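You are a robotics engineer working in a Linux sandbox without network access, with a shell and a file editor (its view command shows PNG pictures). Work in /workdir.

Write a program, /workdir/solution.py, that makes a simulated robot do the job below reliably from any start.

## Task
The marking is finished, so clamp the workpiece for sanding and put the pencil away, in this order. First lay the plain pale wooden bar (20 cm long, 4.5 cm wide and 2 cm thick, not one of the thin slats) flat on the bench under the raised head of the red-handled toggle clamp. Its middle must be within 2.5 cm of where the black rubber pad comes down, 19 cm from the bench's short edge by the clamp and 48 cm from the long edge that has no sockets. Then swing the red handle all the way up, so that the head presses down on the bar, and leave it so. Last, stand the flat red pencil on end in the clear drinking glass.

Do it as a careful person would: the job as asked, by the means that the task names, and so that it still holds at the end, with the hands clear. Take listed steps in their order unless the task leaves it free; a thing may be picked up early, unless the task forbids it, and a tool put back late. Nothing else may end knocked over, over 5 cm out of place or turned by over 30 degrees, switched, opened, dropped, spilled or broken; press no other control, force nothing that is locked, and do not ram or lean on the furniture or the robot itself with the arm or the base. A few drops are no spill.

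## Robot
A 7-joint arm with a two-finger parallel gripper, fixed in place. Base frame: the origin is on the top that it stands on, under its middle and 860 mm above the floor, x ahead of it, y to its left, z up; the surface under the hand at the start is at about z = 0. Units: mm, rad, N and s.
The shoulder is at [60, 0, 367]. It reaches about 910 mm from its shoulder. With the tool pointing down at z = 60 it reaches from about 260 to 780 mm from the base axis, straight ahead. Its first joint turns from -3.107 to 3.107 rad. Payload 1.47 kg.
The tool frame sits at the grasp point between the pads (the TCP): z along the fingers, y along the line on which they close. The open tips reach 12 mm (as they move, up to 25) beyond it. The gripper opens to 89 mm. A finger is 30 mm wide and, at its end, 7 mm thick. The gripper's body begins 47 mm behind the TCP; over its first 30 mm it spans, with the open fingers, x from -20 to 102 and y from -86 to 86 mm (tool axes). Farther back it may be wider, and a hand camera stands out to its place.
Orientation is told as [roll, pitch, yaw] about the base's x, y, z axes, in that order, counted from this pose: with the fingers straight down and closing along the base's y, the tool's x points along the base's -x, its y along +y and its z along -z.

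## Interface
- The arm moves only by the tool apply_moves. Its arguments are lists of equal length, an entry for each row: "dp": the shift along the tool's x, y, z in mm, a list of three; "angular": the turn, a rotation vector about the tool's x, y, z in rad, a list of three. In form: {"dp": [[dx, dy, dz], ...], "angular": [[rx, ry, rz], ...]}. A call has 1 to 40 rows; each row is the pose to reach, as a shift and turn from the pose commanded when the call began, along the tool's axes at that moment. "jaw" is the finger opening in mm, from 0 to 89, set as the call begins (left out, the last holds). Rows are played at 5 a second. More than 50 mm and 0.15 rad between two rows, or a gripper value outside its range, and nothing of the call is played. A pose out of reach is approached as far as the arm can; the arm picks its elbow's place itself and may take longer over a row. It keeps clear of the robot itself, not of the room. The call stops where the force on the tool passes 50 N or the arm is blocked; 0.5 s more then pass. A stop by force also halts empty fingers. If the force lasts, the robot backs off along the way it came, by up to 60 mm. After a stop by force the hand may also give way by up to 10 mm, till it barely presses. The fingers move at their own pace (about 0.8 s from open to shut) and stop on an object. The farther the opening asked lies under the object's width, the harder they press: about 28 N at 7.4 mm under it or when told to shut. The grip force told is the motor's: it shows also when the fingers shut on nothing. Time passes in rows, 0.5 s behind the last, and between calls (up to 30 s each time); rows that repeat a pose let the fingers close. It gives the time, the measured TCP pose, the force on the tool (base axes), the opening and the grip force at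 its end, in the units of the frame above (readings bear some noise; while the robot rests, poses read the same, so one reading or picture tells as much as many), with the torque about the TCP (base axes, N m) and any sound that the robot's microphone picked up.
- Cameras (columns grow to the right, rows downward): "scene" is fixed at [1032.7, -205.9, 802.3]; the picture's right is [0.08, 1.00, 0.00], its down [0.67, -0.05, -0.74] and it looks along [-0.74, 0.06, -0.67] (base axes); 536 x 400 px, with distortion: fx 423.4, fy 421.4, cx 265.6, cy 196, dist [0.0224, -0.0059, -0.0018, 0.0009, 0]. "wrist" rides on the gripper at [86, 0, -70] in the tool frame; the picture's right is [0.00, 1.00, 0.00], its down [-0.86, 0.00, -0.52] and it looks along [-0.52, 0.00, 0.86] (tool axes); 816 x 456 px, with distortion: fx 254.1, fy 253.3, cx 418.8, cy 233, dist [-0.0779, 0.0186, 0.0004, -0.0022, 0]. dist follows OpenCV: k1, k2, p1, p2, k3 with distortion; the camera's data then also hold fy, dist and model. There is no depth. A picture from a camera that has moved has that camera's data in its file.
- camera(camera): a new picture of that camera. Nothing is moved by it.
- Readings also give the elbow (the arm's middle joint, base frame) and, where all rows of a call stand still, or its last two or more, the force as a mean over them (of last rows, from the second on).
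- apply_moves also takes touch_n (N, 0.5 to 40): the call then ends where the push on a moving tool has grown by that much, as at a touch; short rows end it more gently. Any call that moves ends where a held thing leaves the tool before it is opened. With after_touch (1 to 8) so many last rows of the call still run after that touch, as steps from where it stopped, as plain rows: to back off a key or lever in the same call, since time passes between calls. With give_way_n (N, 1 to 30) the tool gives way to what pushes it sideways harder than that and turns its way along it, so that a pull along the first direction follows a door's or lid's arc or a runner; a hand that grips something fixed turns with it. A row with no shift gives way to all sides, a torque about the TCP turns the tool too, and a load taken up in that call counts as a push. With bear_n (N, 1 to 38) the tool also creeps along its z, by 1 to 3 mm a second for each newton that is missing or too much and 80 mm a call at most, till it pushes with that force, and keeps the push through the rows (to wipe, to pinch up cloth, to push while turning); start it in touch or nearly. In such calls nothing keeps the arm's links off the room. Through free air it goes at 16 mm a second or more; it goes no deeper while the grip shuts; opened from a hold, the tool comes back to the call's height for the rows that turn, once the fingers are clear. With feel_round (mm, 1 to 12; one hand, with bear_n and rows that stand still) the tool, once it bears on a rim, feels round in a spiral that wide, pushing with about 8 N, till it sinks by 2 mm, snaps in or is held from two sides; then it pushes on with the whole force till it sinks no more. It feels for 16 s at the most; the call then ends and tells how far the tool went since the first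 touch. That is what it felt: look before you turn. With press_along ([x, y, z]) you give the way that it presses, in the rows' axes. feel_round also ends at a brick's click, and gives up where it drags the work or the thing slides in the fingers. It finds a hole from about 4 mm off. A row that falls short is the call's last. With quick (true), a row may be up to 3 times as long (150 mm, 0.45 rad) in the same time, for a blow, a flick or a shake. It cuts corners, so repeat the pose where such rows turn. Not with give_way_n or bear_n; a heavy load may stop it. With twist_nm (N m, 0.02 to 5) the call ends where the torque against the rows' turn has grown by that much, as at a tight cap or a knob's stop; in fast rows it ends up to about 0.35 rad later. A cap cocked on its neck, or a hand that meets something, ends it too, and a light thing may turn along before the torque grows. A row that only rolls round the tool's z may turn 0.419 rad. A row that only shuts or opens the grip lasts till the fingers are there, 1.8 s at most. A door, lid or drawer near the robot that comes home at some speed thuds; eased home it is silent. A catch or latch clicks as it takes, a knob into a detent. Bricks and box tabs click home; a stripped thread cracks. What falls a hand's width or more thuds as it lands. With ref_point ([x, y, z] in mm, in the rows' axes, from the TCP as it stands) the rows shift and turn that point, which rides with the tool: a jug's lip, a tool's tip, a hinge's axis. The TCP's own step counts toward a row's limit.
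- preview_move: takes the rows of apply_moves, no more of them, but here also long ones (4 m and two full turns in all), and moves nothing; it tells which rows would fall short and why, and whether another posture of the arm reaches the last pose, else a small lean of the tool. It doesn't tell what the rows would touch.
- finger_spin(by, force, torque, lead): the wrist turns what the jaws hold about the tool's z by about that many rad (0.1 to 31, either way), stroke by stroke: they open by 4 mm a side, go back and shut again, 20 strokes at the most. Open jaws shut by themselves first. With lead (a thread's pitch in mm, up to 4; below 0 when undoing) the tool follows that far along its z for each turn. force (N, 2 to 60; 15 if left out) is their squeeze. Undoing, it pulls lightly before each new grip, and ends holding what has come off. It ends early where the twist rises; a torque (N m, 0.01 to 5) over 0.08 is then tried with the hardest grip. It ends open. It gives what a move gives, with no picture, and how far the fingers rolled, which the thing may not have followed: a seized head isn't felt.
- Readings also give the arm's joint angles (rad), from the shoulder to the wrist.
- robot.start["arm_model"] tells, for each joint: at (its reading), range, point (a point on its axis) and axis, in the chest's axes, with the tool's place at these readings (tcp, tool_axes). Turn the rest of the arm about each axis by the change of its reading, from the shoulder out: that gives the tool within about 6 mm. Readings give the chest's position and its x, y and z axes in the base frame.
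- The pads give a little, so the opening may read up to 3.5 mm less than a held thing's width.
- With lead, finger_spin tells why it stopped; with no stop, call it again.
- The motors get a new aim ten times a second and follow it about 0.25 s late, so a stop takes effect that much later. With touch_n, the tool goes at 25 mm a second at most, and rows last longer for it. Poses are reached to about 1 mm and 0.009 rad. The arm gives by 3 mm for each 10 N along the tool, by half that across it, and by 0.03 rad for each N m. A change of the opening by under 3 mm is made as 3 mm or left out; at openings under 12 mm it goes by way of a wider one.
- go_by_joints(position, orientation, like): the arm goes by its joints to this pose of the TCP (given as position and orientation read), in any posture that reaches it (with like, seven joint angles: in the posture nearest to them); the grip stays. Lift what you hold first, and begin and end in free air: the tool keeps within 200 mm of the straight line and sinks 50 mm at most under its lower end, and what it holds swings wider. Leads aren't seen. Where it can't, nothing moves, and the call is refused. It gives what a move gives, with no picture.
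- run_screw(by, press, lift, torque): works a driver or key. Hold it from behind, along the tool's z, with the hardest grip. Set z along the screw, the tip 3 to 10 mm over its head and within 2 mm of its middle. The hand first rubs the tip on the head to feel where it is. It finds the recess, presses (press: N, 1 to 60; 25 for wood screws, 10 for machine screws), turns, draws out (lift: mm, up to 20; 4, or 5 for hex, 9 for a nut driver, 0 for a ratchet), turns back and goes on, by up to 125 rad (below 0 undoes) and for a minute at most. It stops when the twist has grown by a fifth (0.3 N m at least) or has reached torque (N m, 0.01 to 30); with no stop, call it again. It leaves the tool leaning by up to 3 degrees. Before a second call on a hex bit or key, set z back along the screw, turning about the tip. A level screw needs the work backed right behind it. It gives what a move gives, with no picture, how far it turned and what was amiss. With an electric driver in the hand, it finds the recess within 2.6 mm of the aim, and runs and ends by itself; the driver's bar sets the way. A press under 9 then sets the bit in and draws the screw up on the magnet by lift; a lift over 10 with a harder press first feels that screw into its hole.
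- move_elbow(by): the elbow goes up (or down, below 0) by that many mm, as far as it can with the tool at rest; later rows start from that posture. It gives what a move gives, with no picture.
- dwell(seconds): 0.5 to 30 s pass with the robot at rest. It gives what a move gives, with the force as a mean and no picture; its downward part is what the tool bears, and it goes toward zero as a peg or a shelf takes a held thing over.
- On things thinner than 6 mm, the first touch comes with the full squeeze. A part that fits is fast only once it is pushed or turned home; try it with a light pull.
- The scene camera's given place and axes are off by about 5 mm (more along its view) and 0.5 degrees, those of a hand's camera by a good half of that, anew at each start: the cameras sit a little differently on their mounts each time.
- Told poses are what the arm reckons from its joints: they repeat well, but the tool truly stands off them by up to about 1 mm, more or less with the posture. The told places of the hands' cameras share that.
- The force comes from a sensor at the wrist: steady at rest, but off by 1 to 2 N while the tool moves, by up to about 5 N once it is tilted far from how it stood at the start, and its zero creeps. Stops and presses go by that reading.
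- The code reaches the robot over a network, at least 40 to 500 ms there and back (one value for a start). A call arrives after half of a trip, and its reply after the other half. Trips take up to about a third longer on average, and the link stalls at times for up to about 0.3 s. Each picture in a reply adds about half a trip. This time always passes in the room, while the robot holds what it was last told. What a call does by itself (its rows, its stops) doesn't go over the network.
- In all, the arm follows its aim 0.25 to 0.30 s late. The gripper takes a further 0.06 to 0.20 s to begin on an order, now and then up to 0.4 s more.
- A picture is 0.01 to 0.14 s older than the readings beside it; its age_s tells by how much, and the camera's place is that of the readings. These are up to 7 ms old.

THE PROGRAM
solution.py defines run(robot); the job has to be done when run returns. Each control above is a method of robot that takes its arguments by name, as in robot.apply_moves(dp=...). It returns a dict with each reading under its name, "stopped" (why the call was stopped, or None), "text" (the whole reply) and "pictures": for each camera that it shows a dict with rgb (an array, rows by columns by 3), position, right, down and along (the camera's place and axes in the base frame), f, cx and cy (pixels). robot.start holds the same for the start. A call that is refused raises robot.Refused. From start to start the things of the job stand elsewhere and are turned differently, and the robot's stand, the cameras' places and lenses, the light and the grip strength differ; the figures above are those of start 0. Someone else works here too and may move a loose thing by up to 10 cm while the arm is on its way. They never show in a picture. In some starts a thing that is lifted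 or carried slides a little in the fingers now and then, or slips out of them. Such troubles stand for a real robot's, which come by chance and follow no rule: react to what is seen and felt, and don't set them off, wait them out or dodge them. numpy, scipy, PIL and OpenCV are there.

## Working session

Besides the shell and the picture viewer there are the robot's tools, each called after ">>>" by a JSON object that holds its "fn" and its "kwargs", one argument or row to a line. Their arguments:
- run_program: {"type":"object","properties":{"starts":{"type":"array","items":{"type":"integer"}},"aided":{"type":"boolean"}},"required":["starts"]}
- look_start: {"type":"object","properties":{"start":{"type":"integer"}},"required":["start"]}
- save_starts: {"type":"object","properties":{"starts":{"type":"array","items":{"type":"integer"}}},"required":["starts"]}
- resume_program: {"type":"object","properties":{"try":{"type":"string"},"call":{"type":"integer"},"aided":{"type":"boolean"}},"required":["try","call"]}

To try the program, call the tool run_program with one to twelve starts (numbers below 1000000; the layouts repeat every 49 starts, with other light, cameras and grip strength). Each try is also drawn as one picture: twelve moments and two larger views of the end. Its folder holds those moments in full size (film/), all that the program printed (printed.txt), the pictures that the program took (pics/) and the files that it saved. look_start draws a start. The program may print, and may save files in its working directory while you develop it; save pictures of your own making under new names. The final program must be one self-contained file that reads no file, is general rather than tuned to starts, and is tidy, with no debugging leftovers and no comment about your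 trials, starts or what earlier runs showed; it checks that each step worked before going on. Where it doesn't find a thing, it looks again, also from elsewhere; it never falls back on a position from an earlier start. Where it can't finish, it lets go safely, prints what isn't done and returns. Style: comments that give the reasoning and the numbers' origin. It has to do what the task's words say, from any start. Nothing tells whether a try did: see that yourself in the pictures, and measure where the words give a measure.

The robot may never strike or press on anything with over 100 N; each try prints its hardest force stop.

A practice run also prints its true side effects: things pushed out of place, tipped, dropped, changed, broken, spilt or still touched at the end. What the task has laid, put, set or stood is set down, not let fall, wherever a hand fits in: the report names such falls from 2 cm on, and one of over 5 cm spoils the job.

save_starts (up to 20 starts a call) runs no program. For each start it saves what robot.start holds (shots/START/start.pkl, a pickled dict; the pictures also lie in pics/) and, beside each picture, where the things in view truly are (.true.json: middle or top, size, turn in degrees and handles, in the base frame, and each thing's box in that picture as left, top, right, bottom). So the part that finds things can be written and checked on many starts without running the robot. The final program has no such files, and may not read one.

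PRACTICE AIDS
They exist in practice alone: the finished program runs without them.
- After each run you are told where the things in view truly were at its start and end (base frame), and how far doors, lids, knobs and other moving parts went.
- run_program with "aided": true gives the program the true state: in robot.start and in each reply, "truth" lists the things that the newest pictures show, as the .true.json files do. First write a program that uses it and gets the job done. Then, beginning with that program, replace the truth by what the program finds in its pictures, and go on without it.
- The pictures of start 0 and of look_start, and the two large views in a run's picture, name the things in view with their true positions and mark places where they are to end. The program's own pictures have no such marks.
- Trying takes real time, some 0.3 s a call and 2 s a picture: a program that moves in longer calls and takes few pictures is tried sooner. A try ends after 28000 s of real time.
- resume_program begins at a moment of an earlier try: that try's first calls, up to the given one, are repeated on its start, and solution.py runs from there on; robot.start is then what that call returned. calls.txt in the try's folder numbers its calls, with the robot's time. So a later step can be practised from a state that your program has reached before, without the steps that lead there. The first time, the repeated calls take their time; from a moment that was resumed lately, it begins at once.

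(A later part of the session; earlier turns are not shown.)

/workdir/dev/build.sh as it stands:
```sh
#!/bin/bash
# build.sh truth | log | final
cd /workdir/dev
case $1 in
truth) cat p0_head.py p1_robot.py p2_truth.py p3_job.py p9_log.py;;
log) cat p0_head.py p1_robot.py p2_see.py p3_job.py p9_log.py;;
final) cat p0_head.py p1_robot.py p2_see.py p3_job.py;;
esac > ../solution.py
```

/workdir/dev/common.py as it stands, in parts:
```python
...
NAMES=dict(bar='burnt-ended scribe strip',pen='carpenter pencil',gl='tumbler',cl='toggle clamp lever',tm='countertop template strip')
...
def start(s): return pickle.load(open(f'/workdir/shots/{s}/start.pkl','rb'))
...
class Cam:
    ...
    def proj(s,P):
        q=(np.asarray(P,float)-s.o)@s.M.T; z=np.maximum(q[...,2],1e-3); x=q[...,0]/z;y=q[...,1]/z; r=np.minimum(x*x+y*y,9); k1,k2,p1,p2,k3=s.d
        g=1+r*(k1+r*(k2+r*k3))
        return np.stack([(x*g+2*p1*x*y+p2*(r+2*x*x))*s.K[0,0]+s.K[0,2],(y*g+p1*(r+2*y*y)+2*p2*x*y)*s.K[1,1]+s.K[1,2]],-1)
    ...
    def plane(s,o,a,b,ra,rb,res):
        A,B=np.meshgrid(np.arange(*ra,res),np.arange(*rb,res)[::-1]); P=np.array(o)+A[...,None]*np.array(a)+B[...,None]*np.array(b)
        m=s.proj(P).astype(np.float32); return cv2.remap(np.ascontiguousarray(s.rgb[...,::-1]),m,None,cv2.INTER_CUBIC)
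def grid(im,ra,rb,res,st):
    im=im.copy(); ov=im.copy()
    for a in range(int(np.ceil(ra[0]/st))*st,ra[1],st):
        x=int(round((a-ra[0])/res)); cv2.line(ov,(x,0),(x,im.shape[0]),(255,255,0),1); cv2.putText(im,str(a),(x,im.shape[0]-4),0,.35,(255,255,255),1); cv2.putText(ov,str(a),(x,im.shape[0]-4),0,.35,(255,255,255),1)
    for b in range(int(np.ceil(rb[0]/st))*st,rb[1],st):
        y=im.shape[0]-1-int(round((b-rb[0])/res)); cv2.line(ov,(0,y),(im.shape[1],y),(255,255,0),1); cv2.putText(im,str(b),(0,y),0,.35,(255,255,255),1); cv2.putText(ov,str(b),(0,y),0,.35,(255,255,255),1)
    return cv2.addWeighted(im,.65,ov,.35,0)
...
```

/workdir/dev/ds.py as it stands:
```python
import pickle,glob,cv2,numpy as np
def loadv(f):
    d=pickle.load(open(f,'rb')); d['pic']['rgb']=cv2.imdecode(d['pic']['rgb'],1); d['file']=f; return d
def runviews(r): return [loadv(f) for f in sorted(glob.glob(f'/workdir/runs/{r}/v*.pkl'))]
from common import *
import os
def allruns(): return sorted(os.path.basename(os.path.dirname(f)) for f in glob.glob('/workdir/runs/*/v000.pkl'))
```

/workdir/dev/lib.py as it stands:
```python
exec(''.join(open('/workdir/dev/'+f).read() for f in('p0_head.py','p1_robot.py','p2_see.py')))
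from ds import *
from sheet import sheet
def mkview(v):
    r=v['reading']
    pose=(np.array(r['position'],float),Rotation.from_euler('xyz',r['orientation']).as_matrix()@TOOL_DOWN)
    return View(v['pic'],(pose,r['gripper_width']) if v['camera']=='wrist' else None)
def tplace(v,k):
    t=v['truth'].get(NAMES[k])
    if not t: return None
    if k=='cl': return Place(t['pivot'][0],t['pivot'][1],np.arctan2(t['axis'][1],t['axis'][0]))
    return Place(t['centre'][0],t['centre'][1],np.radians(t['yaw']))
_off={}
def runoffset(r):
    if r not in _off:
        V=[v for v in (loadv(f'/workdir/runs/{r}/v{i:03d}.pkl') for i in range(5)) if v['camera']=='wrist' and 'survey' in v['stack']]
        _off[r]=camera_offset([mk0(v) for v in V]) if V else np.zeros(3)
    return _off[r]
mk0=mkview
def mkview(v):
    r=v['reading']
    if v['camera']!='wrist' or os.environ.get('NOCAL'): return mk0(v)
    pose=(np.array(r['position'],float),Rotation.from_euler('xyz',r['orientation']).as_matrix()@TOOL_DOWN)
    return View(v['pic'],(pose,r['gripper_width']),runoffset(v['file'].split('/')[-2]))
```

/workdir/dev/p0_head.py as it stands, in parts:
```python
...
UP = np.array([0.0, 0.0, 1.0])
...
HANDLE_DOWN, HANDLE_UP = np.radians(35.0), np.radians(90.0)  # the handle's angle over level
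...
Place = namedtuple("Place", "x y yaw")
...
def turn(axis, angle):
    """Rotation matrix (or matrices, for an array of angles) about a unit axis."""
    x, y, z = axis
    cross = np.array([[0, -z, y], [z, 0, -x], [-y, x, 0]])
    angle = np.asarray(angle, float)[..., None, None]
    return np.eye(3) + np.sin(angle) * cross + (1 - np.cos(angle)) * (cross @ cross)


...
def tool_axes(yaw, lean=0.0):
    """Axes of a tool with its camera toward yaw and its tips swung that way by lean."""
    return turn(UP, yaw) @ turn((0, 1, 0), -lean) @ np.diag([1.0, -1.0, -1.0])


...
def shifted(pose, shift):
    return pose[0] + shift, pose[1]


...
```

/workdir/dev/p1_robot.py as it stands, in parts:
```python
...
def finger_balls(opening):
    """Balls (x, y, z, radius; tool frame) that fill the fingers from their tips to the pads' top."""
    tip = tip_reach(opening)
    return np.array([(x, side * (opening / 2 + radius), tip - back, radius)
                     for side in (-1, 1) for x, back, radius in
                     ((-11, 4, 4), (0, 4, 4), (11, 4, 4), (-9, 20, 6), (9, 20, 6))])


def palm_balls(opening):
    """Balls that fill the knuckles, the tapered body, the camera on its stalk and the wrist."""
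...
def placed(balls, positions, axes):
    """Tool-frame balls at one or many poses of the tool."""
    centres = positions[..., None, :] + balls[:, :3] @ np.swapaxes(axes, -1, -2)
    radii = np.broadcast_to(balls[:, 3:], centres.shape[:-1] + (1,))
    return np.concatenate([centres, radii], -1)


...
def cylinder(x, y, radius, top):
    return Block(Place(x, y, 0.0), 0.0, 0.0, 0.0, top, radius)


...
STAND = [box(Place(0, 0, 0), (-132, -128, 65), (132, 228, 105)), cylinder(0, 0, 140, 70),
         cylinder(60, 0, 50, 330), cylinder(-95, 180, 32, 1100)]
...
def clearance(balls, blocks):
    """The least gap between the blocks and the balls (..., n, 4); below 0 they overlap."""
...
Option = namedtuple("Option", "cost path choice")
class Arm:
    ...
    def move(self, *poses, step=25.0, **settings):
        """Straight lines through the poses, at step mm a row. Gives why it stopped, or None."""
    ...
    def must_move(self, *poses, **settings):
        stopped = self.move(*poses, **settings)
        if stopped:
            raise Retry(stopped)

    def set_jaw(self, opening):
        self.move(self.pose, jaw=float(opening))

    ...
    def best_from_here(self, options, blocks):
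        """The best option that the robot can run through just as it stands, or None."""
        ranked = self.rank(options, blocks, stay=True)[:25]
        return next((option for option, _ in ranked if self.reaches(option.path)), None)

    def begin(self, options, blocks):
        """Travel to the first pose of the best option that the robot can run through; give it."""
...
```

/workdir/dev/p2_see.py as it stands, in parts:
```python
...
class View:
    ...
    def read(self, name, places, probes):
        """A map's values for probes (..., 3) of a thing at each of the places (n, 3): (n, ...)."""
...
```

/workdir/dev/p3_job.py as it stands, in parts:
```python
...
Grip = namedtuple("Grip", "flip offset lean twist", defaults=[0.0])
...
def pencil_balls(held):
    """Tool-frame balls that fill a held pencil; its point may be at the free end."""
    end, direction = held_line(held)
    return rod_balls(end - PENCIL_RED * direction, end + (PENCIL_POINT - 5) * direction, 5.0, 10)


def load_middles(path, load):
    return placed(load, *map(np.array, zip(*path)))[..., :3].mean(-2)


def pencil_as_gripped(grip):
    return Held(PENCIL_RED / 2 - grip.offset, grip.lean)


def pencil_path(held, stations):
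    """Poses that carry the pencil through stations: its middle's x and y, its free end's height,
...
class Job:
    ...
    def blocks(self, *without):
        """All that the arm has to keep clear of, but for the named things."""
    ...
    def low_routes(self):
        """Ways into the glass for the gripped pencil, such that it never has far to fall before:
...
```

```bash
cd /workdir/dev; sed -n '149,175p' ../runs/016_start18/log.txt | cut -c1-200; python3 - <<'E'
from ds import *
last=None
for i,v in enumerate(runviews('016_start18')):
    t=v['truth'].get(NAMES['gl'])
    if t and t['centre']!=last: print(i,v['call'],v['stack'],t['centre'],NAMES['gl'] in v['seen']); last=t['centre']
E
grep -n PREVIEW ../runs/016_start19/log.txt | cut -c1-260
```

```text
  #156 stand_pencil/take_pencil/pick/set_jaw apply t=264.9 p=[227.1, -269.2, 30.2] F=[0.8, 0.2, -0.4] w=14.1 q=[-1.2, 0.4, -0.1, 2.6, 1.9, 0.6, -3.0]  
  #157 stand_pencil/take_pencil/pick/look PIC v035 wrist
  #159 stand_pencil/carry_pencil apply t=269.8 p=[227.2, -269.2, 50.1] F=[0.5, 0.4, -0.5] w=14.1 q=[-1.2, 0.3, -0.1, 2.7, 1.8, 0.6, -2.9]  
  #160 stand_pencil/carry_pencil apply t=278.6 p=[445.5, -186.1, 171.8] F=[0.9, -0.6, -0.6] w=14.1 q=[0.2, 0.2, -0.4, 2.4, -1.2, 0.8, -0.7]  
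  #161 stand_pencil/carry_pencil apply t=280.2 p=[446.3, -186.8, 240.4] F=[0.5, -0.3, -0.5] w=14.1 q=[0.2, 0.0, -0.3, 2.4, -1.1, 1.0, -0.8]  
  #162 stand_pencil/look PIC v036 wrist
  #163 stand_pencil/lower_pencil apply t=283.5 p=[445.9, -265.8, 251.9] F=[0.5, -0.3, -0.2] w=14.1 q=[0.1, 0.0, -0.4, 2.4, -1.3, 0.9, -0.9]  
  #164 stand_pencil/lower_pencil/look PIC v037 wrist
  #165 stand_pencil/lower_pencil apply t=285.1 p=[446.8, -266.5, 251.7] F=[0.3, -0.2, -0.6] w=14.1 q=[0.1, 0.0, -0.4, 2.4, -1.3, 0.9, -0.9]  
  #166 stand_pencil/lower_pencil/feel_down apply t=293.9 p=[446.6, -267.0, 173.6] F=[0.6, -0.6, -0.1] w=14.1 q=[0.1, 0.3, -0.4, 2.4, -1.4, 0.7, -0.7]  
  #167 stand_pencil/lower_pencil/feel_down apply t=296.1 p=[446.2, -266.7, 159.0] F=[0.7, -0.6, -0.2] w=14.1 q=[0.1, 0.3, -0.4, 2.4, -1.4, 0.7, -0.7]  
  #168 stand_pencil/lower_pencil apply t=298.1 p=[446.6, -278.4, 159.2] F=[0.5, -0.3, 0.0] w=14.1 q=[0.1, 0.3, -0.5, 2.4, -1.4, 0.7, -0.7]  
  #169 stand_pencil/lower_pencil/feel_down apply t=301.6 p=[447.0, -278.4, 135.5] F=[0.5, -0.5, 0.4] w=14.1 q=[0.1, 0.4, -0.4, 2.3, -1.4, 0.7, -0.6]  stopped in row 14: the force on the tool changed b
  #170 stand_pencil/set_jaw apply t=303.1 p=[446.9, -278.4, 135.4] F=[0.6, -0.5, -0.2] w=34.0 q=[0.1, 0.4, -0.4, 2.3, -1.4, 0.7, -0.6]  
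  #171 stand_pencil apply t=305.7 p=[446.0, -223.7, 179.6] F=[0.4, -0.5, -0.2] w=34.0 q=[0.2, 0.2, -0.4, 2.4, -1.3, 0.8, -0.7]  
  #172 stand_pencil/look PIC v038 wrist
  #173 stand_pencil/look_down_on/begin/travel go_by t=308.3 p=[385.2, -250.7, 221.0] F=[0.2, -0.4, -0.1] w=34.0 q=[-0.0, -0.0, -0.5, 2.4, -0.6, 0.8, -0.8]  
  #174 stand_pencil/look_down_on/begin/travel go_by t=310.1 p=[380.5, -274.1, 310.4] F=[0.4, 0.4, -0.7] w=34.0 q=[-0.6, -0.3, -0.2, 2.4, 0.2, 0.8, -0.9]  
  #175 stand_pencil/look_down_on/look PIC v039 wrist
The job is done.
0 4 find_things/survey/look [434.0, -269.0, 46.0] True
30 138 stand_pencil/measure_glass/locate/see_close/look_down_on/look [446.0, -274.0, 46.0] True
27:  #27 lay_bar/pick/begin/reaches PREVIEW would fall short: row 22, 23 (row 22: joint 7 at its end (1 is at the shoulder); short by 31.0 mm and 0.0 rad; another posture of the arm reaches the last pose)
28:  #28 lay_bar/pick/begin/reaches PREVIEW would fall short: row 22, 23 (row 22: joint 7 at its end (1 is at the shoulder); short by 29.0 mm and 0.0 rad; another posture of the arm reaches the last pose)
29:  #29 lay_bar/pick/begin/reaches PREVIEW would fall short: row 22, 23 (row 22: joint 7 at its end (1 is at the shoulder); short by 26.0 mm and 0.0 rad; another posture of the arm reaches the last pose)
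30:  #30 lay_bar/pick/begin/reaches PREVIEW would fall short: row 22, 23 (row 22: joint 7 at its end (1 is at the shoulder); short by 25.0 mm and 0.0 rad; another posture of the arm reaches the last pose)
31:  #31 lay_bar/pick/begin/reaches PREVIEW would fall short: row 24, 25 (row 24: joint 7 at its end (1 is at the shoulder); short by 31.0 mm and 0.0 rad; another posture of the arm reaches the last pose)
32:  #32 lay_bar/pick/begin/reaches PREVIEW would fall short: row 22, 23, 24, 25 (row 22: joint 7 at its end (1 is at the shoulder); short by 7.0 mm and 0.0 rad; another posture of the arm reaches the last pose)
33:  #33 lay_bar/pick/begin/reaches PREVIEW would fall short: row 23, 24 (row 23: joint 7 at its end (1 is at the shoulder); short by 31.0 mm and 0.0 rad; another posture of the arm reaches the last pose)
34:  #34 lay_bar/pick/begin/reaches PREVIEW would fall short: row 24, 25 (row 24: joint 7 at its end (1 is at the shoulder); short by 26.0 mm and 0.0 rad; another posture of the arm reaches the last pose)
35:  #35 lay_bar/pick/begin/reaches PREVIEW would fall short: row 23, 24, 25 (row 23: joint 7 at its end (1 is at the shoulder); short by 29.0 mm and 0.0 rad; another posture of the arm reaches the last pose)
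36:  #36 lay_bar/pick/begin/reaches PREVIEW would fall short: row 24, 25 (row 24: joint 7 at its end (1 is at the shoulder); short by 29.0 mm and 0.0 rad; another posture of the arm reaches the last pose)
37:  #37 lay_bar/pick/begin/reaches PREVIEW would fall short: row 23, 24 (row 23: joint 7 at its end (1 is at the shoulder); short by 26.0 mm and 0.0 rad; another posture of the arm reaches the last pose)
38:  #38 lay_bar/pick/begin/reaches PREVIEW would fall short: row 24, 25 (row 24: joint 7 at its end (1 is at the shoulder); short by 25.0 mm and 0.0 rad; another posture of the arm reaches the last pose)
```

```bash
cd /workdir/dev; sed -n '123,140p' ../runs/016_start18/log.txt | cut -c1-200; python3 - <<'E'
from ds import *
for i,v in enumerate(runviews('016_start18')):
    if i in(25,26,27,28,29,30,31,32,33): print(i,v['stack'][-50:],[(v['truth'][NAMES[k]]['centre'],v['truth'][NAMES[k]]['yaw'],NAMES[k] in v['seen']) for k in('gl','pen')])
E
cat t_slips.py
```

```text
  #128 stand_pencil/take_pencil/pick apply t=220.1 p=[271.3, -234.6, 30.0] F=[-0.1, -0.1, 0.0] w=33.6 q=[-0.2, 0.6, -0.4, 2.3, -0.0, 0.8, 2.7]  
  #129 stand_pencil/take_pencil/pick/set_jaw apply t=221.4 p=[271.4, -234.7, 30.0] F=[-0.1, 0.0, -0.1] w=14.1 q=[-0.2, 0.6, -0.4, 2.3, -0.0, 0.8, 2.7]  
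  #130 stand_pencil/take_pencil/pick/look PIC v029 wrist
  #132 stand_pencil/carry_pencil apply t=225.8 p=[271.3, -234.2, 50.1] F=[-0.2, 0.2, -0.2] w=14.1 q=[-0.2, 0.6, -0.4, 2.3, -0.1, 0.9, 2.7]  
  #133 stand_pencil/carry_pencil apply t=228.8 p=[296.7, -270.9, 107.6] F=[-0.1, 0.2, -0.2] w=0.0 q=[-0.3, 0.2, -0.5, 2.6, -0.0, 0.5, 2.4]  stopped in row 11: the held thing left the tool; the command
stand_pencil: stopped in row 11: the held thing left the tool; the commanded pose is now the measured one
  #134 recover/set_jaw apply t=230.4 p=[296.8, -271.1, 107.7] F=[-0.2, 0.1, -0.2] w=34.0 q=[-0.3, 0.2, -0.5, 2.6, -0.0, 0.5, 2.4]  
  #136 recover/back_off apply t=233.0 p=[296.2, -270.7, 217.6] F=[-0.1, 0.3, -0.6] w=34.0 q=[-0.3, -0.2, -0.5, 2.5, -0.2, 0.9, 2.5]  
  #137 stand_pencil/measure_glass/locate/see_close/look_down_on/begin/travel go_by t=235.2 p=[467.5, -212.8, 239.7] F=[0.0, 0.1, -0.7] w=34.0 q=[-0.3, 0.1, -0.1, 2.2, -0.3, 0.9, 1.9]  
  #138 stand_pencil/measure_glass/locate/see_close/look_down_on/look PIC v030 wrist
  #139 stand_pencil/measure_glass/look_down_on/begin/travel go_by t=238.5 p=[430.7, -246.1, 234.5] F=[0.1, 0.2, -0.4] w=34.0 q=[-0.4, 0.1, -0.1, 2.2, -0.1, 0.9, 0.6]  
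  #140 stand_pencil/measure_glass/look_down_on/begin/travel go_by t=241.0 p=[397.8, -274.9, 234.5] F=[0.1, 0.3, -0.5] w=34.0 q=[-0.6, 0.1, -0.1, 2.2, 0.1, 0.9, -0.8]  
  #141 stand_pencil/measure_glass/look_down_on/begin/travel go_by t=243.5 p=[370.2, -304.5, 240.2] F=[0.3, 0.5, -0.4] w=34.0 q=[-0.7, 0.1, -0.2, 2.2, 0.3, 1.0, -2.1]  
  #142 stand_pencil/measure_glass/look_down_on/look PIC v031 wrist
  #143 stand_pencil/take_pencil/locate/see_close/look_down_on/begin/travel go_by t=246.5 p=[229.1, -325.5, 240.5] F=[0.3, 0.4, -0.3] w=34.0 q=[-1.1, -0.1, -0.1, 2.4, 0.2, 1.0, -2.4]  
  #144 stand_pencil/take_pencil/locate/see_close/look_down_on/look PIC v032 wrist
  #145 stand_pencil/take_pencil/pick/begin/travel go_by t=250.7 p=[264.4, -295.5, 193.0] F=[0.5, 0.3, -0.4] w=34.0 q=[-1.1, -0.1, -0.1, 2.6, 0.8, 0.8, -2.4]  
  #146 stand_pencil/take_pencil/pick/begin/travel go_by t=252.3 p=[226.9, -270.6, 139.0] F=[0.6, 0.5, -0.4] w=34.0 q=[-1.1, -0.1, -0.2, 2.8, 1.4, 0.6, -2.4]  
25 stand_pencil/measure_glass/look_down_on/look [([434.0, -269.0, 46.0], 56.0, True), ([222.0, -225.0, 4.0], 171.0, True)]
26 cil/take_pencil/locate/see_close/look_down_on/look [([434.0, -269.0, 46.0], 56.0, True), ([222.0, -225.0, 4.0], 171.0, True)]
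27 stand_pencil/take_pencil/pick/look [([434.0, -269.0, 46.0], 56.0, True), ([222.0, -225.0, 4.0], 171.0, True)]
28 stand_pencil/take_pencil/pick/look [([434.0, -269.0, 46.0], 56.0, True), ([222.0, -225.0, 4.0], 171.0, True)]
29 stand_pencil/take_pencil/pick/look [([434.0, -269.0, 46.0], 56.0, True), ([222.0, -226.0, 4.0], 170.0, True)]
30 l/measure_glass/locate/see_close/look_down_on/look [([446.0, -274.0, 46.0], 60.0, True), ([276.0, -271.0, 4.0], 177.0, True)]
31 stand_pencil/measure_glass/look_down_on/look [([446.0, -274.0, 46.0], 60.0, True), ([276.0, -271.0, 4.0], 177.0, True)]
32 cil/take_pencil/locate/see_close/look_down_on/look [([446.0, -274.0, 46.0], 60.0, True), ([276.0, -271.0, 4.0], 177.0, True)]
33 stand_pencil/take_pencil/pick/look [([446.0, -274.0, 46.0], 60.0, True), ([276.0, -271.0, 4.0], 177.0, True)]
import glob,re,os
for f in sorted(glob.glob('/workdir/runs/*/log.txt')):
    L=open(f).read().split('\n'); out=[]; t0=None
    for i,l in enumerate(L):
        m=re.search(r'#(\d+) (\S+) (\w+) t=([\d.]+) p=\[(.*?)\].* w=([\d.]+)',l)
        if not m: continue
        t=float(m[4]); w=float(m[6]); p=[float(x) for x in m[5].split(',')]
        if 'pick/set_jaw' in m[2] and (abs(w-14)<3 or abs(w-44)<3) and 'feel_down' in ''.join(L[i-3:i]): t0=t;p0=p;what='pen' if w<20 else 'bar'; path=0; pl=p
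        elif t0:
            path+=sum((a-b)**2 for a,b in zip(p,pl))**.5; pl=p
            if 'left the tool' in l or (w<5): out.append(f'{what} SLIP dt={t-t0:.1f} dz={p[2]-p0[2]:.0f} path={path:.0f}'); t0=None
            elif 'set_jaw' in m[2]: out.append(f'{what} ok {t-t0:.0f}s'); t0=None
    print(os.path.basename(os.path.dirname(f))[1:],' | '.join(out))
```

View /workdir/runs/016_start18/film.png

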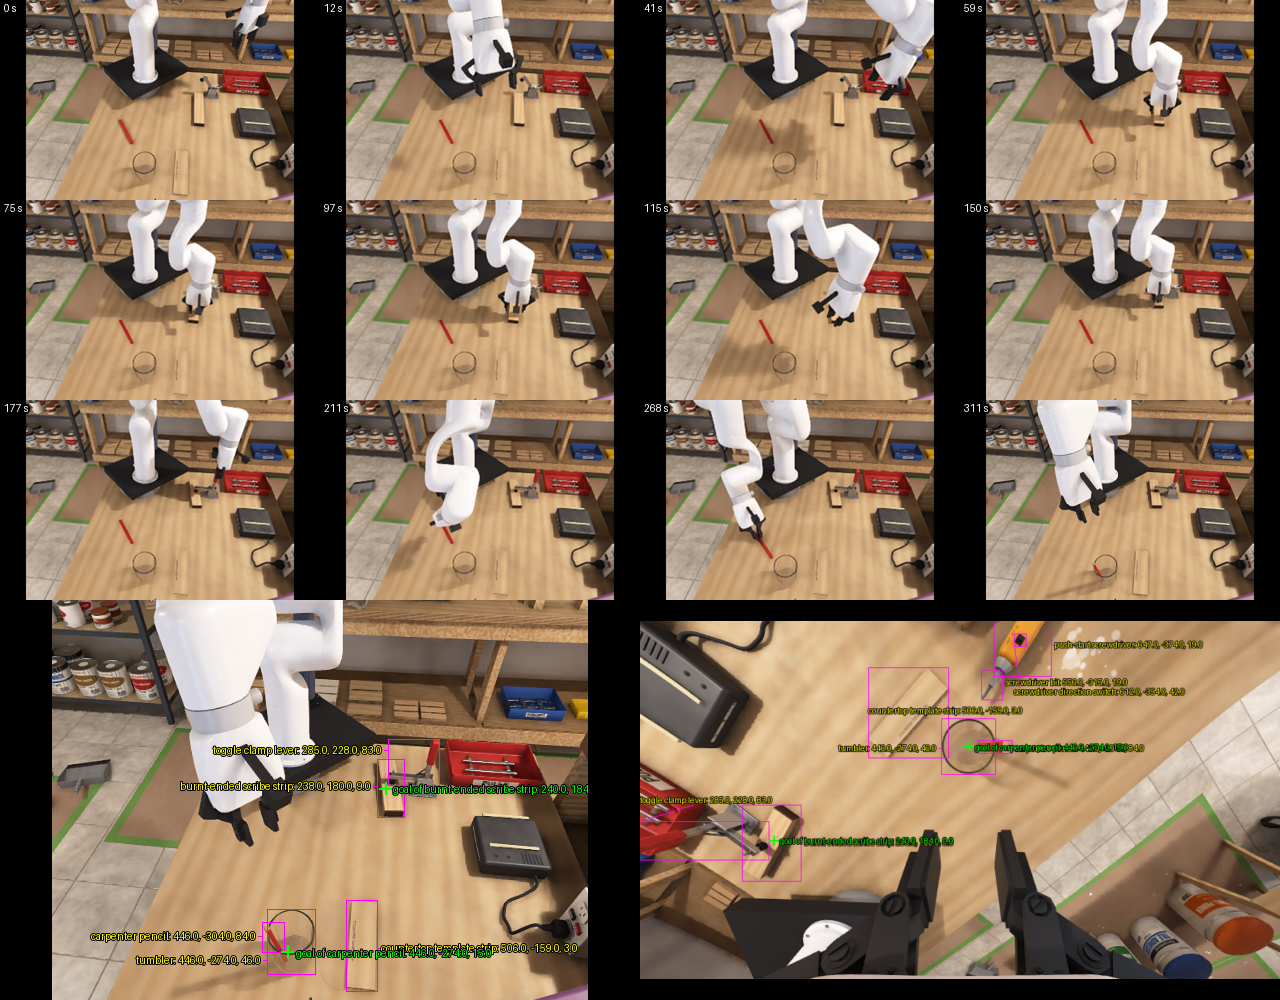

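```bash
cd /workdir/dev; cat > t_moved.py <<'E'
import sys
from ds import *
for r in allruns():
    if r[:3]<sys.argv[1]: continue
    last={}; out=[]; ps=''
    for i,f in enumerate(sorted(glob.glob(f'/workdir/runs/{r}/v*.pkl'))):
        v=pickle.load(open(f,'rb'))
        for k in sys.argv[2:]:
            t=v['truth'].get(NAMES[k])
            if not t: continue
            if k in last and np.hypot(*np.subtract(t['centre'],last[k]['centre'])[:2])>1.5 and (k in('gl','tm') or 'pick/look' in v['stack']):
                out.append(f"{k} v{i} {v['stack'][-28:]} d={np.subtract(t['centre'],last[k]['centre']).tolist()} dyaw={t['yaw']-last[k]['yaw']}")
            last[k]=t
    if out: print(r,*out,sep='\n    ')
E
python3 t_moved.py 006 gl tm
```

```text
016_start18
    gl v30 /see_close/look_down_on/look d=[12.0, -5.0, 0.0] dyaw=4.0
```

```bash
cd /workdir/runs/016_start18; ls | head -70 | tr '\n' ' '; sed -n '128,140p' calls.txt | cut -c1-400; ls film; ls pics | sed -n '55,75p'
```

```text
calls.txt end.pkl film film.png log.txt pics printed.txt solution.py start.pkl v000.pkl v001.pkl v002.pkl v003.pkl v004.pkl v005.pkl v006.pkl v007.pkl v008.pkl v009.pkl v010.pkl v011.pkl v012.pkl v013.pkl v014.pkl v015.pkl v016.pkl v017.pkl v018.pkl v019.pkl v020.pkl v021.pkl v022.pkl v023.pkl v024.pkl v025.pkl v026.pkl v027.pkl v028.pkl v029.pkl v030.pkl v031.pkl v032.pkl v033.pkl v034.pkl v035.pkl v036.pkl v037.pkl v038.pkl v039.pkl 128 220.1 s apply_moves
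129 221.4 s apply_moves
130 221.7 s camera
131 224.2 s preview_move
132 225.8 s apply_moves
133 228.8 s apply_moves
134 230.4 s apply_moves
135 230.7 s preview_move
136 233.0 s apply_moves
137 235.2 s go_by_joints
138 235.4 s camera
139 238.5 s go_by_joints
140 241.0 s go_by_joints
00_0s.png
01_12s.png
02_41s.png
03_59s.png
04_75s.png
05_97s.png
06_115s.png
07_150s.png
08_177s.png
09_211s.png
10_268s.png
11_311s.png
141_wrist.json
141_wrist.png
144_wrist.json
144_wrist.png
151_wrist.json
151_wrist.png
153_wrist.json
153_wrist.png
158_wrist.json
158_wrist.png
167_wrist.json
167_wrist.png
172_wrist.json
172_wrist.png
174_wrist.json
174_wrist.png
181_wrist.json
181_wrist.png
183_wrist.json
183_wrist.png
188_wrist.json
```

```bash
cd /workdir/dev; cat > x_glass.py <<'E'


def run(robot):
    job=Job(robot); arm=job.arm
    job.clamp=Place(297.,241.,np.radians(-45)); job.handle=HANDLE_UP
    job.places=dict(bar=Place(238.,180.,np.radians(-39)),pencil=Place(222.,-226.,np.radians(170)),glass=Place(434.,-269.,0.))
    job.in_hand=pencil_as_gripped(Grip(0.,-48.,np.radians(35))); arm.load=pencil_balls(job.in_hand)
    route=arm.best_from_here(job.low_routes(),job.blocks()); stance,path=route.choice
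    arm.must_move(shifted(arm.pose,20*UP),step=5.0)
    gl=[cylinder(434,-269,40,92)]
    for i,pose in enumerate(path[:9]):
        s=arm.move(pose,step=20.)
        o=robot.camera(camera='scene'); T={t['name']:t for t in o['truth']}
        print(i,arm.pose[0].round(),arm.pose[1][:,2].round(2),'gap',clearance(placed(palm_balls(14.),*arm.pose),gl).round(),s and s[:50],T.get('tumbler',{}).get('centre'),T.get('carpenter pencil',{}).get('centre'),arm.force)
        if s: break
E
cat p0_head.py p1_robot.py p2_see.py p3_job.py x_glass.py > ../solution.py
```

```text
(no output)
```

>>> {"fn": "resume_program", "kwargs": {
  "try": "016_start18",
  "call": 130,
  "aided": true
}}

```text
start 18: the program ran to its end; ended at 236 s after 14 calls; force stops 0; side effects: none; picture: runs/017_start18/film.png
truly, at the start (base frame, mm): burnt-ended scribe strip middle [328.0, 116.0, 10.0], turned -45.0 degrees; toggle clamp lever middle [313.0, 256.0, 80.0], turned to -0.0 degrees (shut 0.0, open 55.0); carpenter pencil middle [222.0, -225.0, 4.0], turned 171.0 degrees; tumbler middle [434.0, -269.0, 46.0], turned 56.0 degrees; short drawer pull middle [387.0, 404.0, 10.0], turned 45.0 degrees; short drawer pull middle [358.0, 433.0, 10.0], turned 45.0 degrees; pull tray middle [353.0, 439.0, 20.0], turned 45.0 degrees; short drawer pull middle [331.0, 462.0, 10.0], turned 45.0 degrees; battery charger middle [544.0, 234.0, 24.0], turned -45.0 degrees
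truly, at the end (base frame, mm): burnt-ended scribe strip middle [238.0, 180.0, 9.0], turned -39.0 degrees; toggle clamp lever middle [285.0, 228.0, 83.0], turned to 54.1 degrees (shut 0.0, open 55.0); carpenter pencil middle [273.0, -262.0, 4.0], turned -134.0 degrees; tumbler middle [434.0, -269.0, 46.0], turned 56.0 degrees; countertop template strip middle [506.0, -159.0, 3.0], turned -45.0 degrees; screwdriver direction switch middle [612.0, -354.0, 42.0], slid to 8.0 (shut 0.0, open 16.0); push-start screwdriver middle [647.0, -374.0, 19.0], turned 142.0 degrees
truly, parts that move: toggle clamp lever turns from 0 (shut) to 55 (open) degrees: -0 at the start, -0 to 54.2 on the way, 54.1 at the end; outlet test button slides from 0 (shut) to 3 (open) mm: -0 at the start, -0 to -0 on the way, -0 at the end; outlet reset button slides from 0 (shut) to 3 (open) mm: -0 at the start, -0 to -0 on the way, -0 at the end; screwdriver bit turns from 0 (shut) to 360 (open) degrees: 0 at the start, 0 to 0 on the way, 0 at the end; screwdriver direction switch slides from 0 (shut) to 16 (open) mm: 8 at the start, 8 to 8 on the way, 8 at the end; left cleat screw slides from 0 (shut) to 17 (open) mm: 0 at the start, 0 to 0 on the way, 0 at the end; middle cleat screw slides from 0 (shut) to 17 (open) mm: 0 at the start, 0 to 0 on the way, 0 at the end; sander switch slides from 0 (shut) to 14 (open) mm: 0 at the start, 0 to 0 on the way, 0 at the end
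0 [ 266. -233.   51.] [-0.57  0.09 -0.82] gap 49.0 None [434.0, -269.0, 46.0] [217.0, -224.0, 25.0] [-0.1  0.1 -0.6]
1 [ 278. -234.   51.] [-0.57 -0.03 -0.82] gap 40.0 None [434.0, -269.0, 46.0] [228.0, -236.0, 25.0] [ 0.  -0.1 -0.4]
2 [ 288. -234.   51.] [-0.56 -0.15 -0.82] gap 31.0 None [434.0, -269.0, 46.0] [240.0, -247.0, 25.0] [-0.3  0.1 -0.3]
3 [ 297. -234.   52.] [-0.5  -0.27 -0.82] gap 28.0 None [434.0, -269.0, 46.0] [252.0, -258.0, 25.0] [ 0.  -0.4 -0.4]
4 [ 301. -236.   52.] [-0.43 -0.37 -0.82] gap 30.0 None [434.0, -269.0, 46.0] [263.0, -269.0, 26.0] [ 0.1  0.1 -0.3]
5 [ 294. -238.   82.] [-0.24 -0.26 -0.93] gap 57.0 stopped in row 3: the held thing left the tool; th [434.0, -269.0, 46.0] [273.0, -262.0, 4.0] [-0.2  0.  -0.4]
```

```bash
cd /workdir/dev; cat > x_glass.py <<'E'


def run(robot):
    job=Job(robot); arm=job.arm
    held=pencil_as_gripped(Grip(0.,-48.,np.radians(35))); load=pencil_balls(held)
    (here,)=load_middles([arm.pose],load); yaw=np.arctan2(*arm.pose[1][1::-1,0])
    path=pencil_path(held,[(*here[:2],25,yaw,0),(264,-269,25,yaw,0)])
    print(path[-1][0])
    arm.set_jaw(34); arm.must_move(shifted(arm.pose,20*UP),step=5.0); arm.set_jaw(14)
    gl=[cylinder(434,-269,40,92)]
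    for dx in (-30,-10,0,5,10,15,20,25,30,40):
        s=arm.move(shifted(path[-1],np.array([dx,0,0])),step=10.)
        o=robot.camera(camera='scene'); T={t['name']:t for t in o['truth']}
        g=[round(float(clearance(placed(b[None],*arm.pose),gl))) for b in palm_balls(14.)]
        print(dx,arm.pose[0].round(),'gap',min(g),palm_balls(14.)[np.argmin(g)],s and s[:50],T.get('tumbler',{}).get('centre'),arm.force)
        if s: break
E
cat p0_head.py p1_robot.py p2_see.py p3_job.py x_glass.py > ../solution.py
```

```text
(no output)
```

>>> {"fn": "resume_program", "kwargs": {
  "try": "016_start18",
  "call": 130,
  "aided": true
}}

```text
start 18: the program ran to its end; ended at 241 s after 23 calls; force stops 0; side effects: tumbler was pushed out of place; tumbler is still touched; picture: runs/018_start18/film.png
truly, at the start (base frame, mm): burnt-ended scribe strip middle [328.0, 116.0, 10.0], turned -45.0 degrees; toggle clamp lever middle [313.0, 256.0, 80.0], turned to -0.0 degrees (shut 0.0, open 55.0); carpenter pencil middle [222.0, -225.0, 4.0], turned 171.0 degrees; tumbler middle [434.0, -269.0, 46.0], turned 56.0 degrees; short drawer pull middle [387.0, 404.0, 10.0], turned 45.0 degrees; short drawer pull middle [358.0, 433.0, 10.0], turned 45.0 degrees; pull tray middle [353.0, 439.0, 20.0], turned 45.0 degrees; short drawer pull middle [331.0, 462.0, 10.0], turned 45.0 degrees; battery charger middle [544.0, 234.0, 24.0], turned -45.0 degrees
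truly, at the end (base frame, mm): burnt-ended scribe strip middle [238.0, 180.0, 9.0], turned -39.0 degrees; toggle clamp lever middle [285.0, 228.0, 83.0], turned to 54.1 degrees (shut 0.0, open 55.0); carpenter pencil middle [222.0, -226.0, 4.0], turned 170.0 degrees; tumbler middle [485.0, -262.0, 46.0], turned 65.0 degrees; countertop template strip middle [506.0, -159.0, 3.0], turned -45.0 degrees
truly, parts that move: toggle clamp lever turns from 0 (shut) to 55 (open) degrees: -0 at the start, -0 to 54.1 on the way, 54.1 at the end
[ 313.40731055 -277.3794104    51.55398171]
-30 [ 284. -278.   51.] gap 35 [  0.  30. -95.  29.] None [434.0, -269.0, 46.0] [ 0.   0.2 -0.2]
-10 [ 303. -277.   52.] gap 21 [  0.  30. -95.  29.] None [438.0, -269.0, 46.0] [-1.  -0.2  0.7]
0 [ 313. -278.   52.] gap 16 [  0.  30. -95.  29.] None [447.0, -269.0, 46.0] [-1.6  0.   1. ]
5 [ 319. -277.   52.] gap 13 [  0.  30. -95.  29.] None [453.0, -267.0, 46.0] [-1.6 -0.5  2.3]
10 [ 323. -277.   51.] gap 10 [  0.  30. -95.  29.] None [458.0, -266.0, 46.0] [-1.4 -0.5  2.1]
15 [ 328. -277.   52.] gap 6 [  0.  22. -68.  22.] None [463.0, -265.0, 46.0] [-1.8  0.   2.2]
20 [ 333. -278.   51.] gap 3 [  0.  22. -68.  22.] None [467.0, -265.0, 46.0] [-1.1 -0.1  1.4]
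25 [ 339. -277.   51.] gap -2 [  0.  22. -68.  22.] None [473.0, -263.0, 46.0] [-0.2 -0.1 -0.3]
30 [ 343. -278.   52.] gap -4 [  0.  22. -68.  22.] None [476.0, -263.0, 46.0] [-1.5 -0.2  0.9]
40 [ 354. -278.   52.] gap -6 [  0.  22. -68.  22.] None [485.0, -262.0, 46.0] [-2.1 -1.   1.5]
```

```bash
cd /workdir/dev; ./build.sh log; ls ../runs/018_start18/pics | head -30; python3 - <<'E'
import cv2,glob,numpy as np
F=sorted(glob.glob('/workdir/runs/018_start18/pics/*scene.png'))
from common import *
import json
ims=[]
for f in (F[-10],F[-8],F[-1]):
    c=Cam(json.load(open(f[:-3]+'json'))); p=c.proj([380,-275,110]); S=5
    ims.append(cv2.warpAffine(cv2.imread(f),np.array([[S,0,260-S*p[0]],[0,S,420-S*p[1]]],float),(520,720),flags=cv2.INTER_CUBIC))
cv2.imwrite('a.png',np.hstack(ims))
E
```

```text
161_wrist.json
161_wrist.png
166_scene.json
166_scene.png
168_scene.json
168_scene.png
170_scene.json
170_scene.png
172_scene.json
172_scene.png
174_scene.json
174_scene.png
176_scene.json
176_scene.png
178_scene.json
178_scene.png
180_scene.json
180_scene.png
182_scene.json
182_scene.png
184_scene.json
184_scene.png
```

View /workdir/dev/a.png

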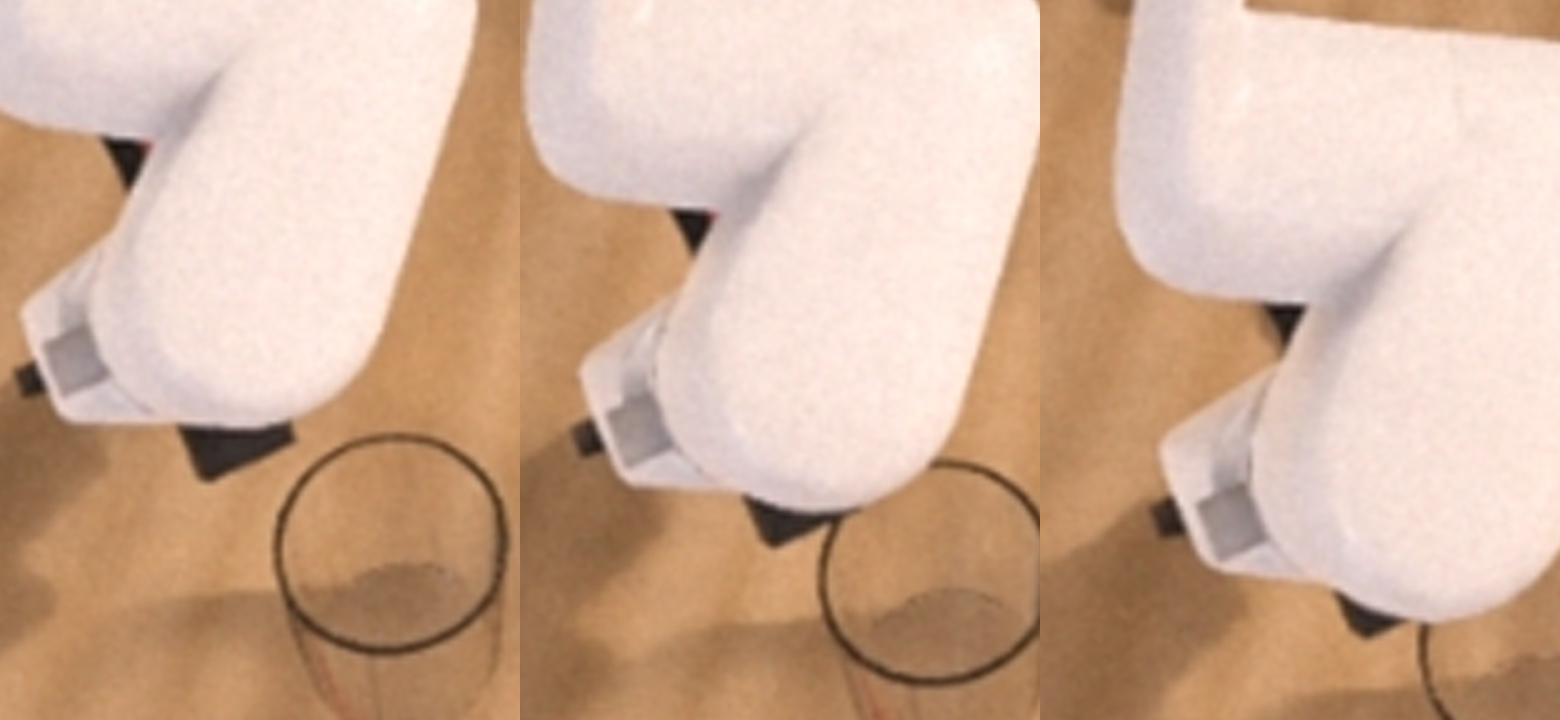

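```bash
cd /workdir/dev; cat > x_hand.py <<'E'


import pickle
def run(robot):
    job=Job(robot); arm=job.arm; cam=robot.start['pictures']['scene']; eye=np.array(cam['position']); out=[]
    bl=job.blocks()
    target=np.array([620.,-175.,430.])
    los=(target-eye)/np.linalg.norm(target-eye)
    # tool z square to the line of sight: leaning 42 deg toward the camera
    base=tool_axes(np.arctan2(-los[1],-los[0]),np.radians(42))
    for op,roll in ((14,0),(14,45),(14,90),(66,90),(66,135),(66,165),(14,165),(14,-45),(14,-90),(89,-90),(89,-135),(89,0)):
        axes=base@turn((0,0,1),np.radians(roll)); pose=(target+110*axes[:,2],axes)
        try: arm.begin([Option(0.,[pose],None)],STAND)
        except Retry as e: print(roll,e); continue
        arm.set_jaw(op); robot.dwell(seconds=.5)
        out.append((roll,arm.opening,arm.pose,arm.q,dict(robot.camera(camera='scene')['pictures']['scene'])))
    pickle.dump((out,{k:v for k,v in robot.start.items() if k!='pictures'}),open('hand.pkl','wb'))
E
cat p0_head.py p1_robot.py p2_see.py p3_job.py x_hand.py > ../solution.py
```

```text
(no output)
```

>>> {"fn": "run_program", "kwargs": {
  "starts": [0],
  "aided": true
}}

```text
start 0: the program ran to its end; ended at 60 s after 52 calls; force stops 0; side effects: none; picture: runs/019_start0/film.png
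truly, at the start (base frame, mm): burnt-ended scribe strip middle [291.0, 16.0, 10.0], turned -45.0 degrees; fitter's bench top top [750.0, -382.0, 0.0], turned -45.0 degrees; toggle clamp lever middle [313.0, 256.0, 80.0], turned to -0.0 degrees (shut 0.0, open 55.0); carpenter pencil middle [423.0, -320.0, 4.0], turned 45.0 degrees; tumbler middle [528.0, -474.0, 46.0], turned 125.0 degrees; countertop template strip middle [497.0, -167.0, 3.0], turned -45.0 degrees; screwdriver bit middle [556.0, -315.0, 19.0], turned to 0.0 degrees (shut 0.0, open 360.0); screwdriver direction switch middle [612.0, -354.0, 42.0], slid to 8.0 (shut 0.0, open 16.0); glue gun switch middle [797.0, -45.0, 211.0], slid to 0.0 (shut 0.0, open 12.0); hot glue gun trigger middle [781.0, -94.0, 146.0], turned to -0.0 degrees (shut 0.0, open 18.0); left cleat screw middle [706.0, -269.0, 46.0], slid to 0.0 (shut 0.0, open 17.0)
truly, at the end (base frame, mm): burnt-ended scribe strip middle [291.0, 16.0, 10.0], turned -45.0 degrees; fitter's bench top top [750.0, -382.0, 0.0], turned -45.0 degrees; toggle clamp lever middle [313.0, 256.0, 80.0], turned to -0.0 degrees (shut 0.0, open 55.0); carpenter pencil middle [423.0, -320.0, 4.0], turned 45.0 degrees; tumbler middle [528.0, -474.0, 46.0], turned 125.0 degrees; glue gun switch middle [797.0, -45.0, 211.0], slid to 0.0 (shut 0.0, open 12.0); hot glue gun middle [793.0, -68.0, 130.0], turned -25.0 degrees; sander pack release button middle [886.0, -274.0, 128.0], slid to -0.0 (shut 0.0, open 3.0); left cleat screw middle [706.0, -269.0, 46.0], slid to 0.0 (shut 0.0, open 17.0); battery pack middle [926.0, -233.0, 138.0], turned -45.0 degrees; battery pack middle [792.0, -70.0, 25.0], turned -25.0 degrees; middle cleat screw middle [781.0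, -350.0, 46.0], slid to 0.0 (shut 0.0, open 17.0); screwdriver direction switch middle [612.0, -354.0, 42.0], slid to 8.0 (shut 0.0, open 16.0); island cleat middle [781.0, -350.0, 19.0], turned -47.0 degrees; screwdriver bit middle [556.0, -315.0, 19.0], turned to 0.0 degrees (shut 0.0, open 360.0); sander switch middle [884.0, -266.0, 26.0], slid to 0.0 (shut 0.0, open 14.0)
truly, parts that move: toggle clamp lever turns from 0 (shut) to 55 (open) degrees: -0 at the start, -0 to -0 on the way, -0 at the end; screwdriver bit turns from 0 (shut) to 360 (open) degrees: 0 at the start, 0 to 0 on the way, 0 at the end; screwdriver direction switch slides from 0 (shut) to 16 (open) mm: 8 at the start, 8 to 8 on the way, 8 at the end; glue gun switch slides from 0 (shut) to 12 (open) mm: 0 at the start, 0 to 0 on the way, 0 at the end; hot glue gun trigger turns from 0 (shut) to 18 (open) degrees: -0 at the start, -0 to -0 on the way, -0 at the end; left cleat screw slides from 0 (shut) to 17 (open) mm: 0 at the start, 0 to 0 on the way, 0 at the end; sander pack release button slides from 0 (shut) to 3 (open) mm: -0 at the start, -0 to -0 on the way, -0 at the end; sander switch slides from 0 (shut) to 14 (open) mm: 0 at the start, 0 to 0 on the way, 0 at the end
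```

```bash
cd /workdir/dev; ./build.sh log; cat > t_shape.py <<'E'
import sys
from lib import *
exec(open('p1_robot.py').read())
out,st=pickle.load(open('/workdir/runs/019_start0/hand.pkl','rb'))
ims=[]
for k in map(int,sys.argv[1:]):
    roll,op,(p,A),q,pic=out[k]; c=Cam(pic)
    los=(p-110*A[:,2])-c.o; los/=np.linalg.norm(los); a=np.cross(A[:,2],los); a/=np.linalg.norm(a); at=a@A
    if abs(at[0])>.9: a=A[:,0]
    elif abs(at[1])>.9: a=A[:,1]
    at=a@A; ra,rb,res=(-130,130),(-40,300),.5
    im=grid(c.plane(p,a,-A[:,2],ra,rb,res),ra,rb,res,20)
    B=placed(np.r_[palm_balls(op),finger_balls(op)],p,A); n=np.cross(a,A[:,2])
    for b in B:
        s=((p-c.o)@n)/((b[:3]-c.o)@n); P=c.o+s*(b[:3]-c.o)-p
        cv2.circle(im,(int((P@a-ra[0])/res),int(im.shape[0]-(-P@A[:,2]-rb[0])/res)),int(b[3]*s/res),(0,0,255),1)
    cv2.putText(im,f'{k} op{op:.0f} right={at.round(1)} los={(los@A).round(1)}',(30,20),0,.45,(0,255,255),1); ims.append(im)
n=3; ims+= [np.zeros_like(ims[0])]*(-len(ims)%n)
cv2.imwrite('a.png',np.vstack([np.hstack(ims[i:i+n]) for i in range(0,len(ims),n)])); print([(o[0],o[1]) for o in out])
E
python3 t_shape.py 2 8 9 0 5 6
```

```text
[(0, 14.1), (45, 14.1), (90, 14.1), (90, 65.9), (135, 65.9), (165, 65.9), (165, 13.6), (-45, 13.1), (-90, 13.6), (-90, 88.3), (-135, 88.3), (0, 88.3)]
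```

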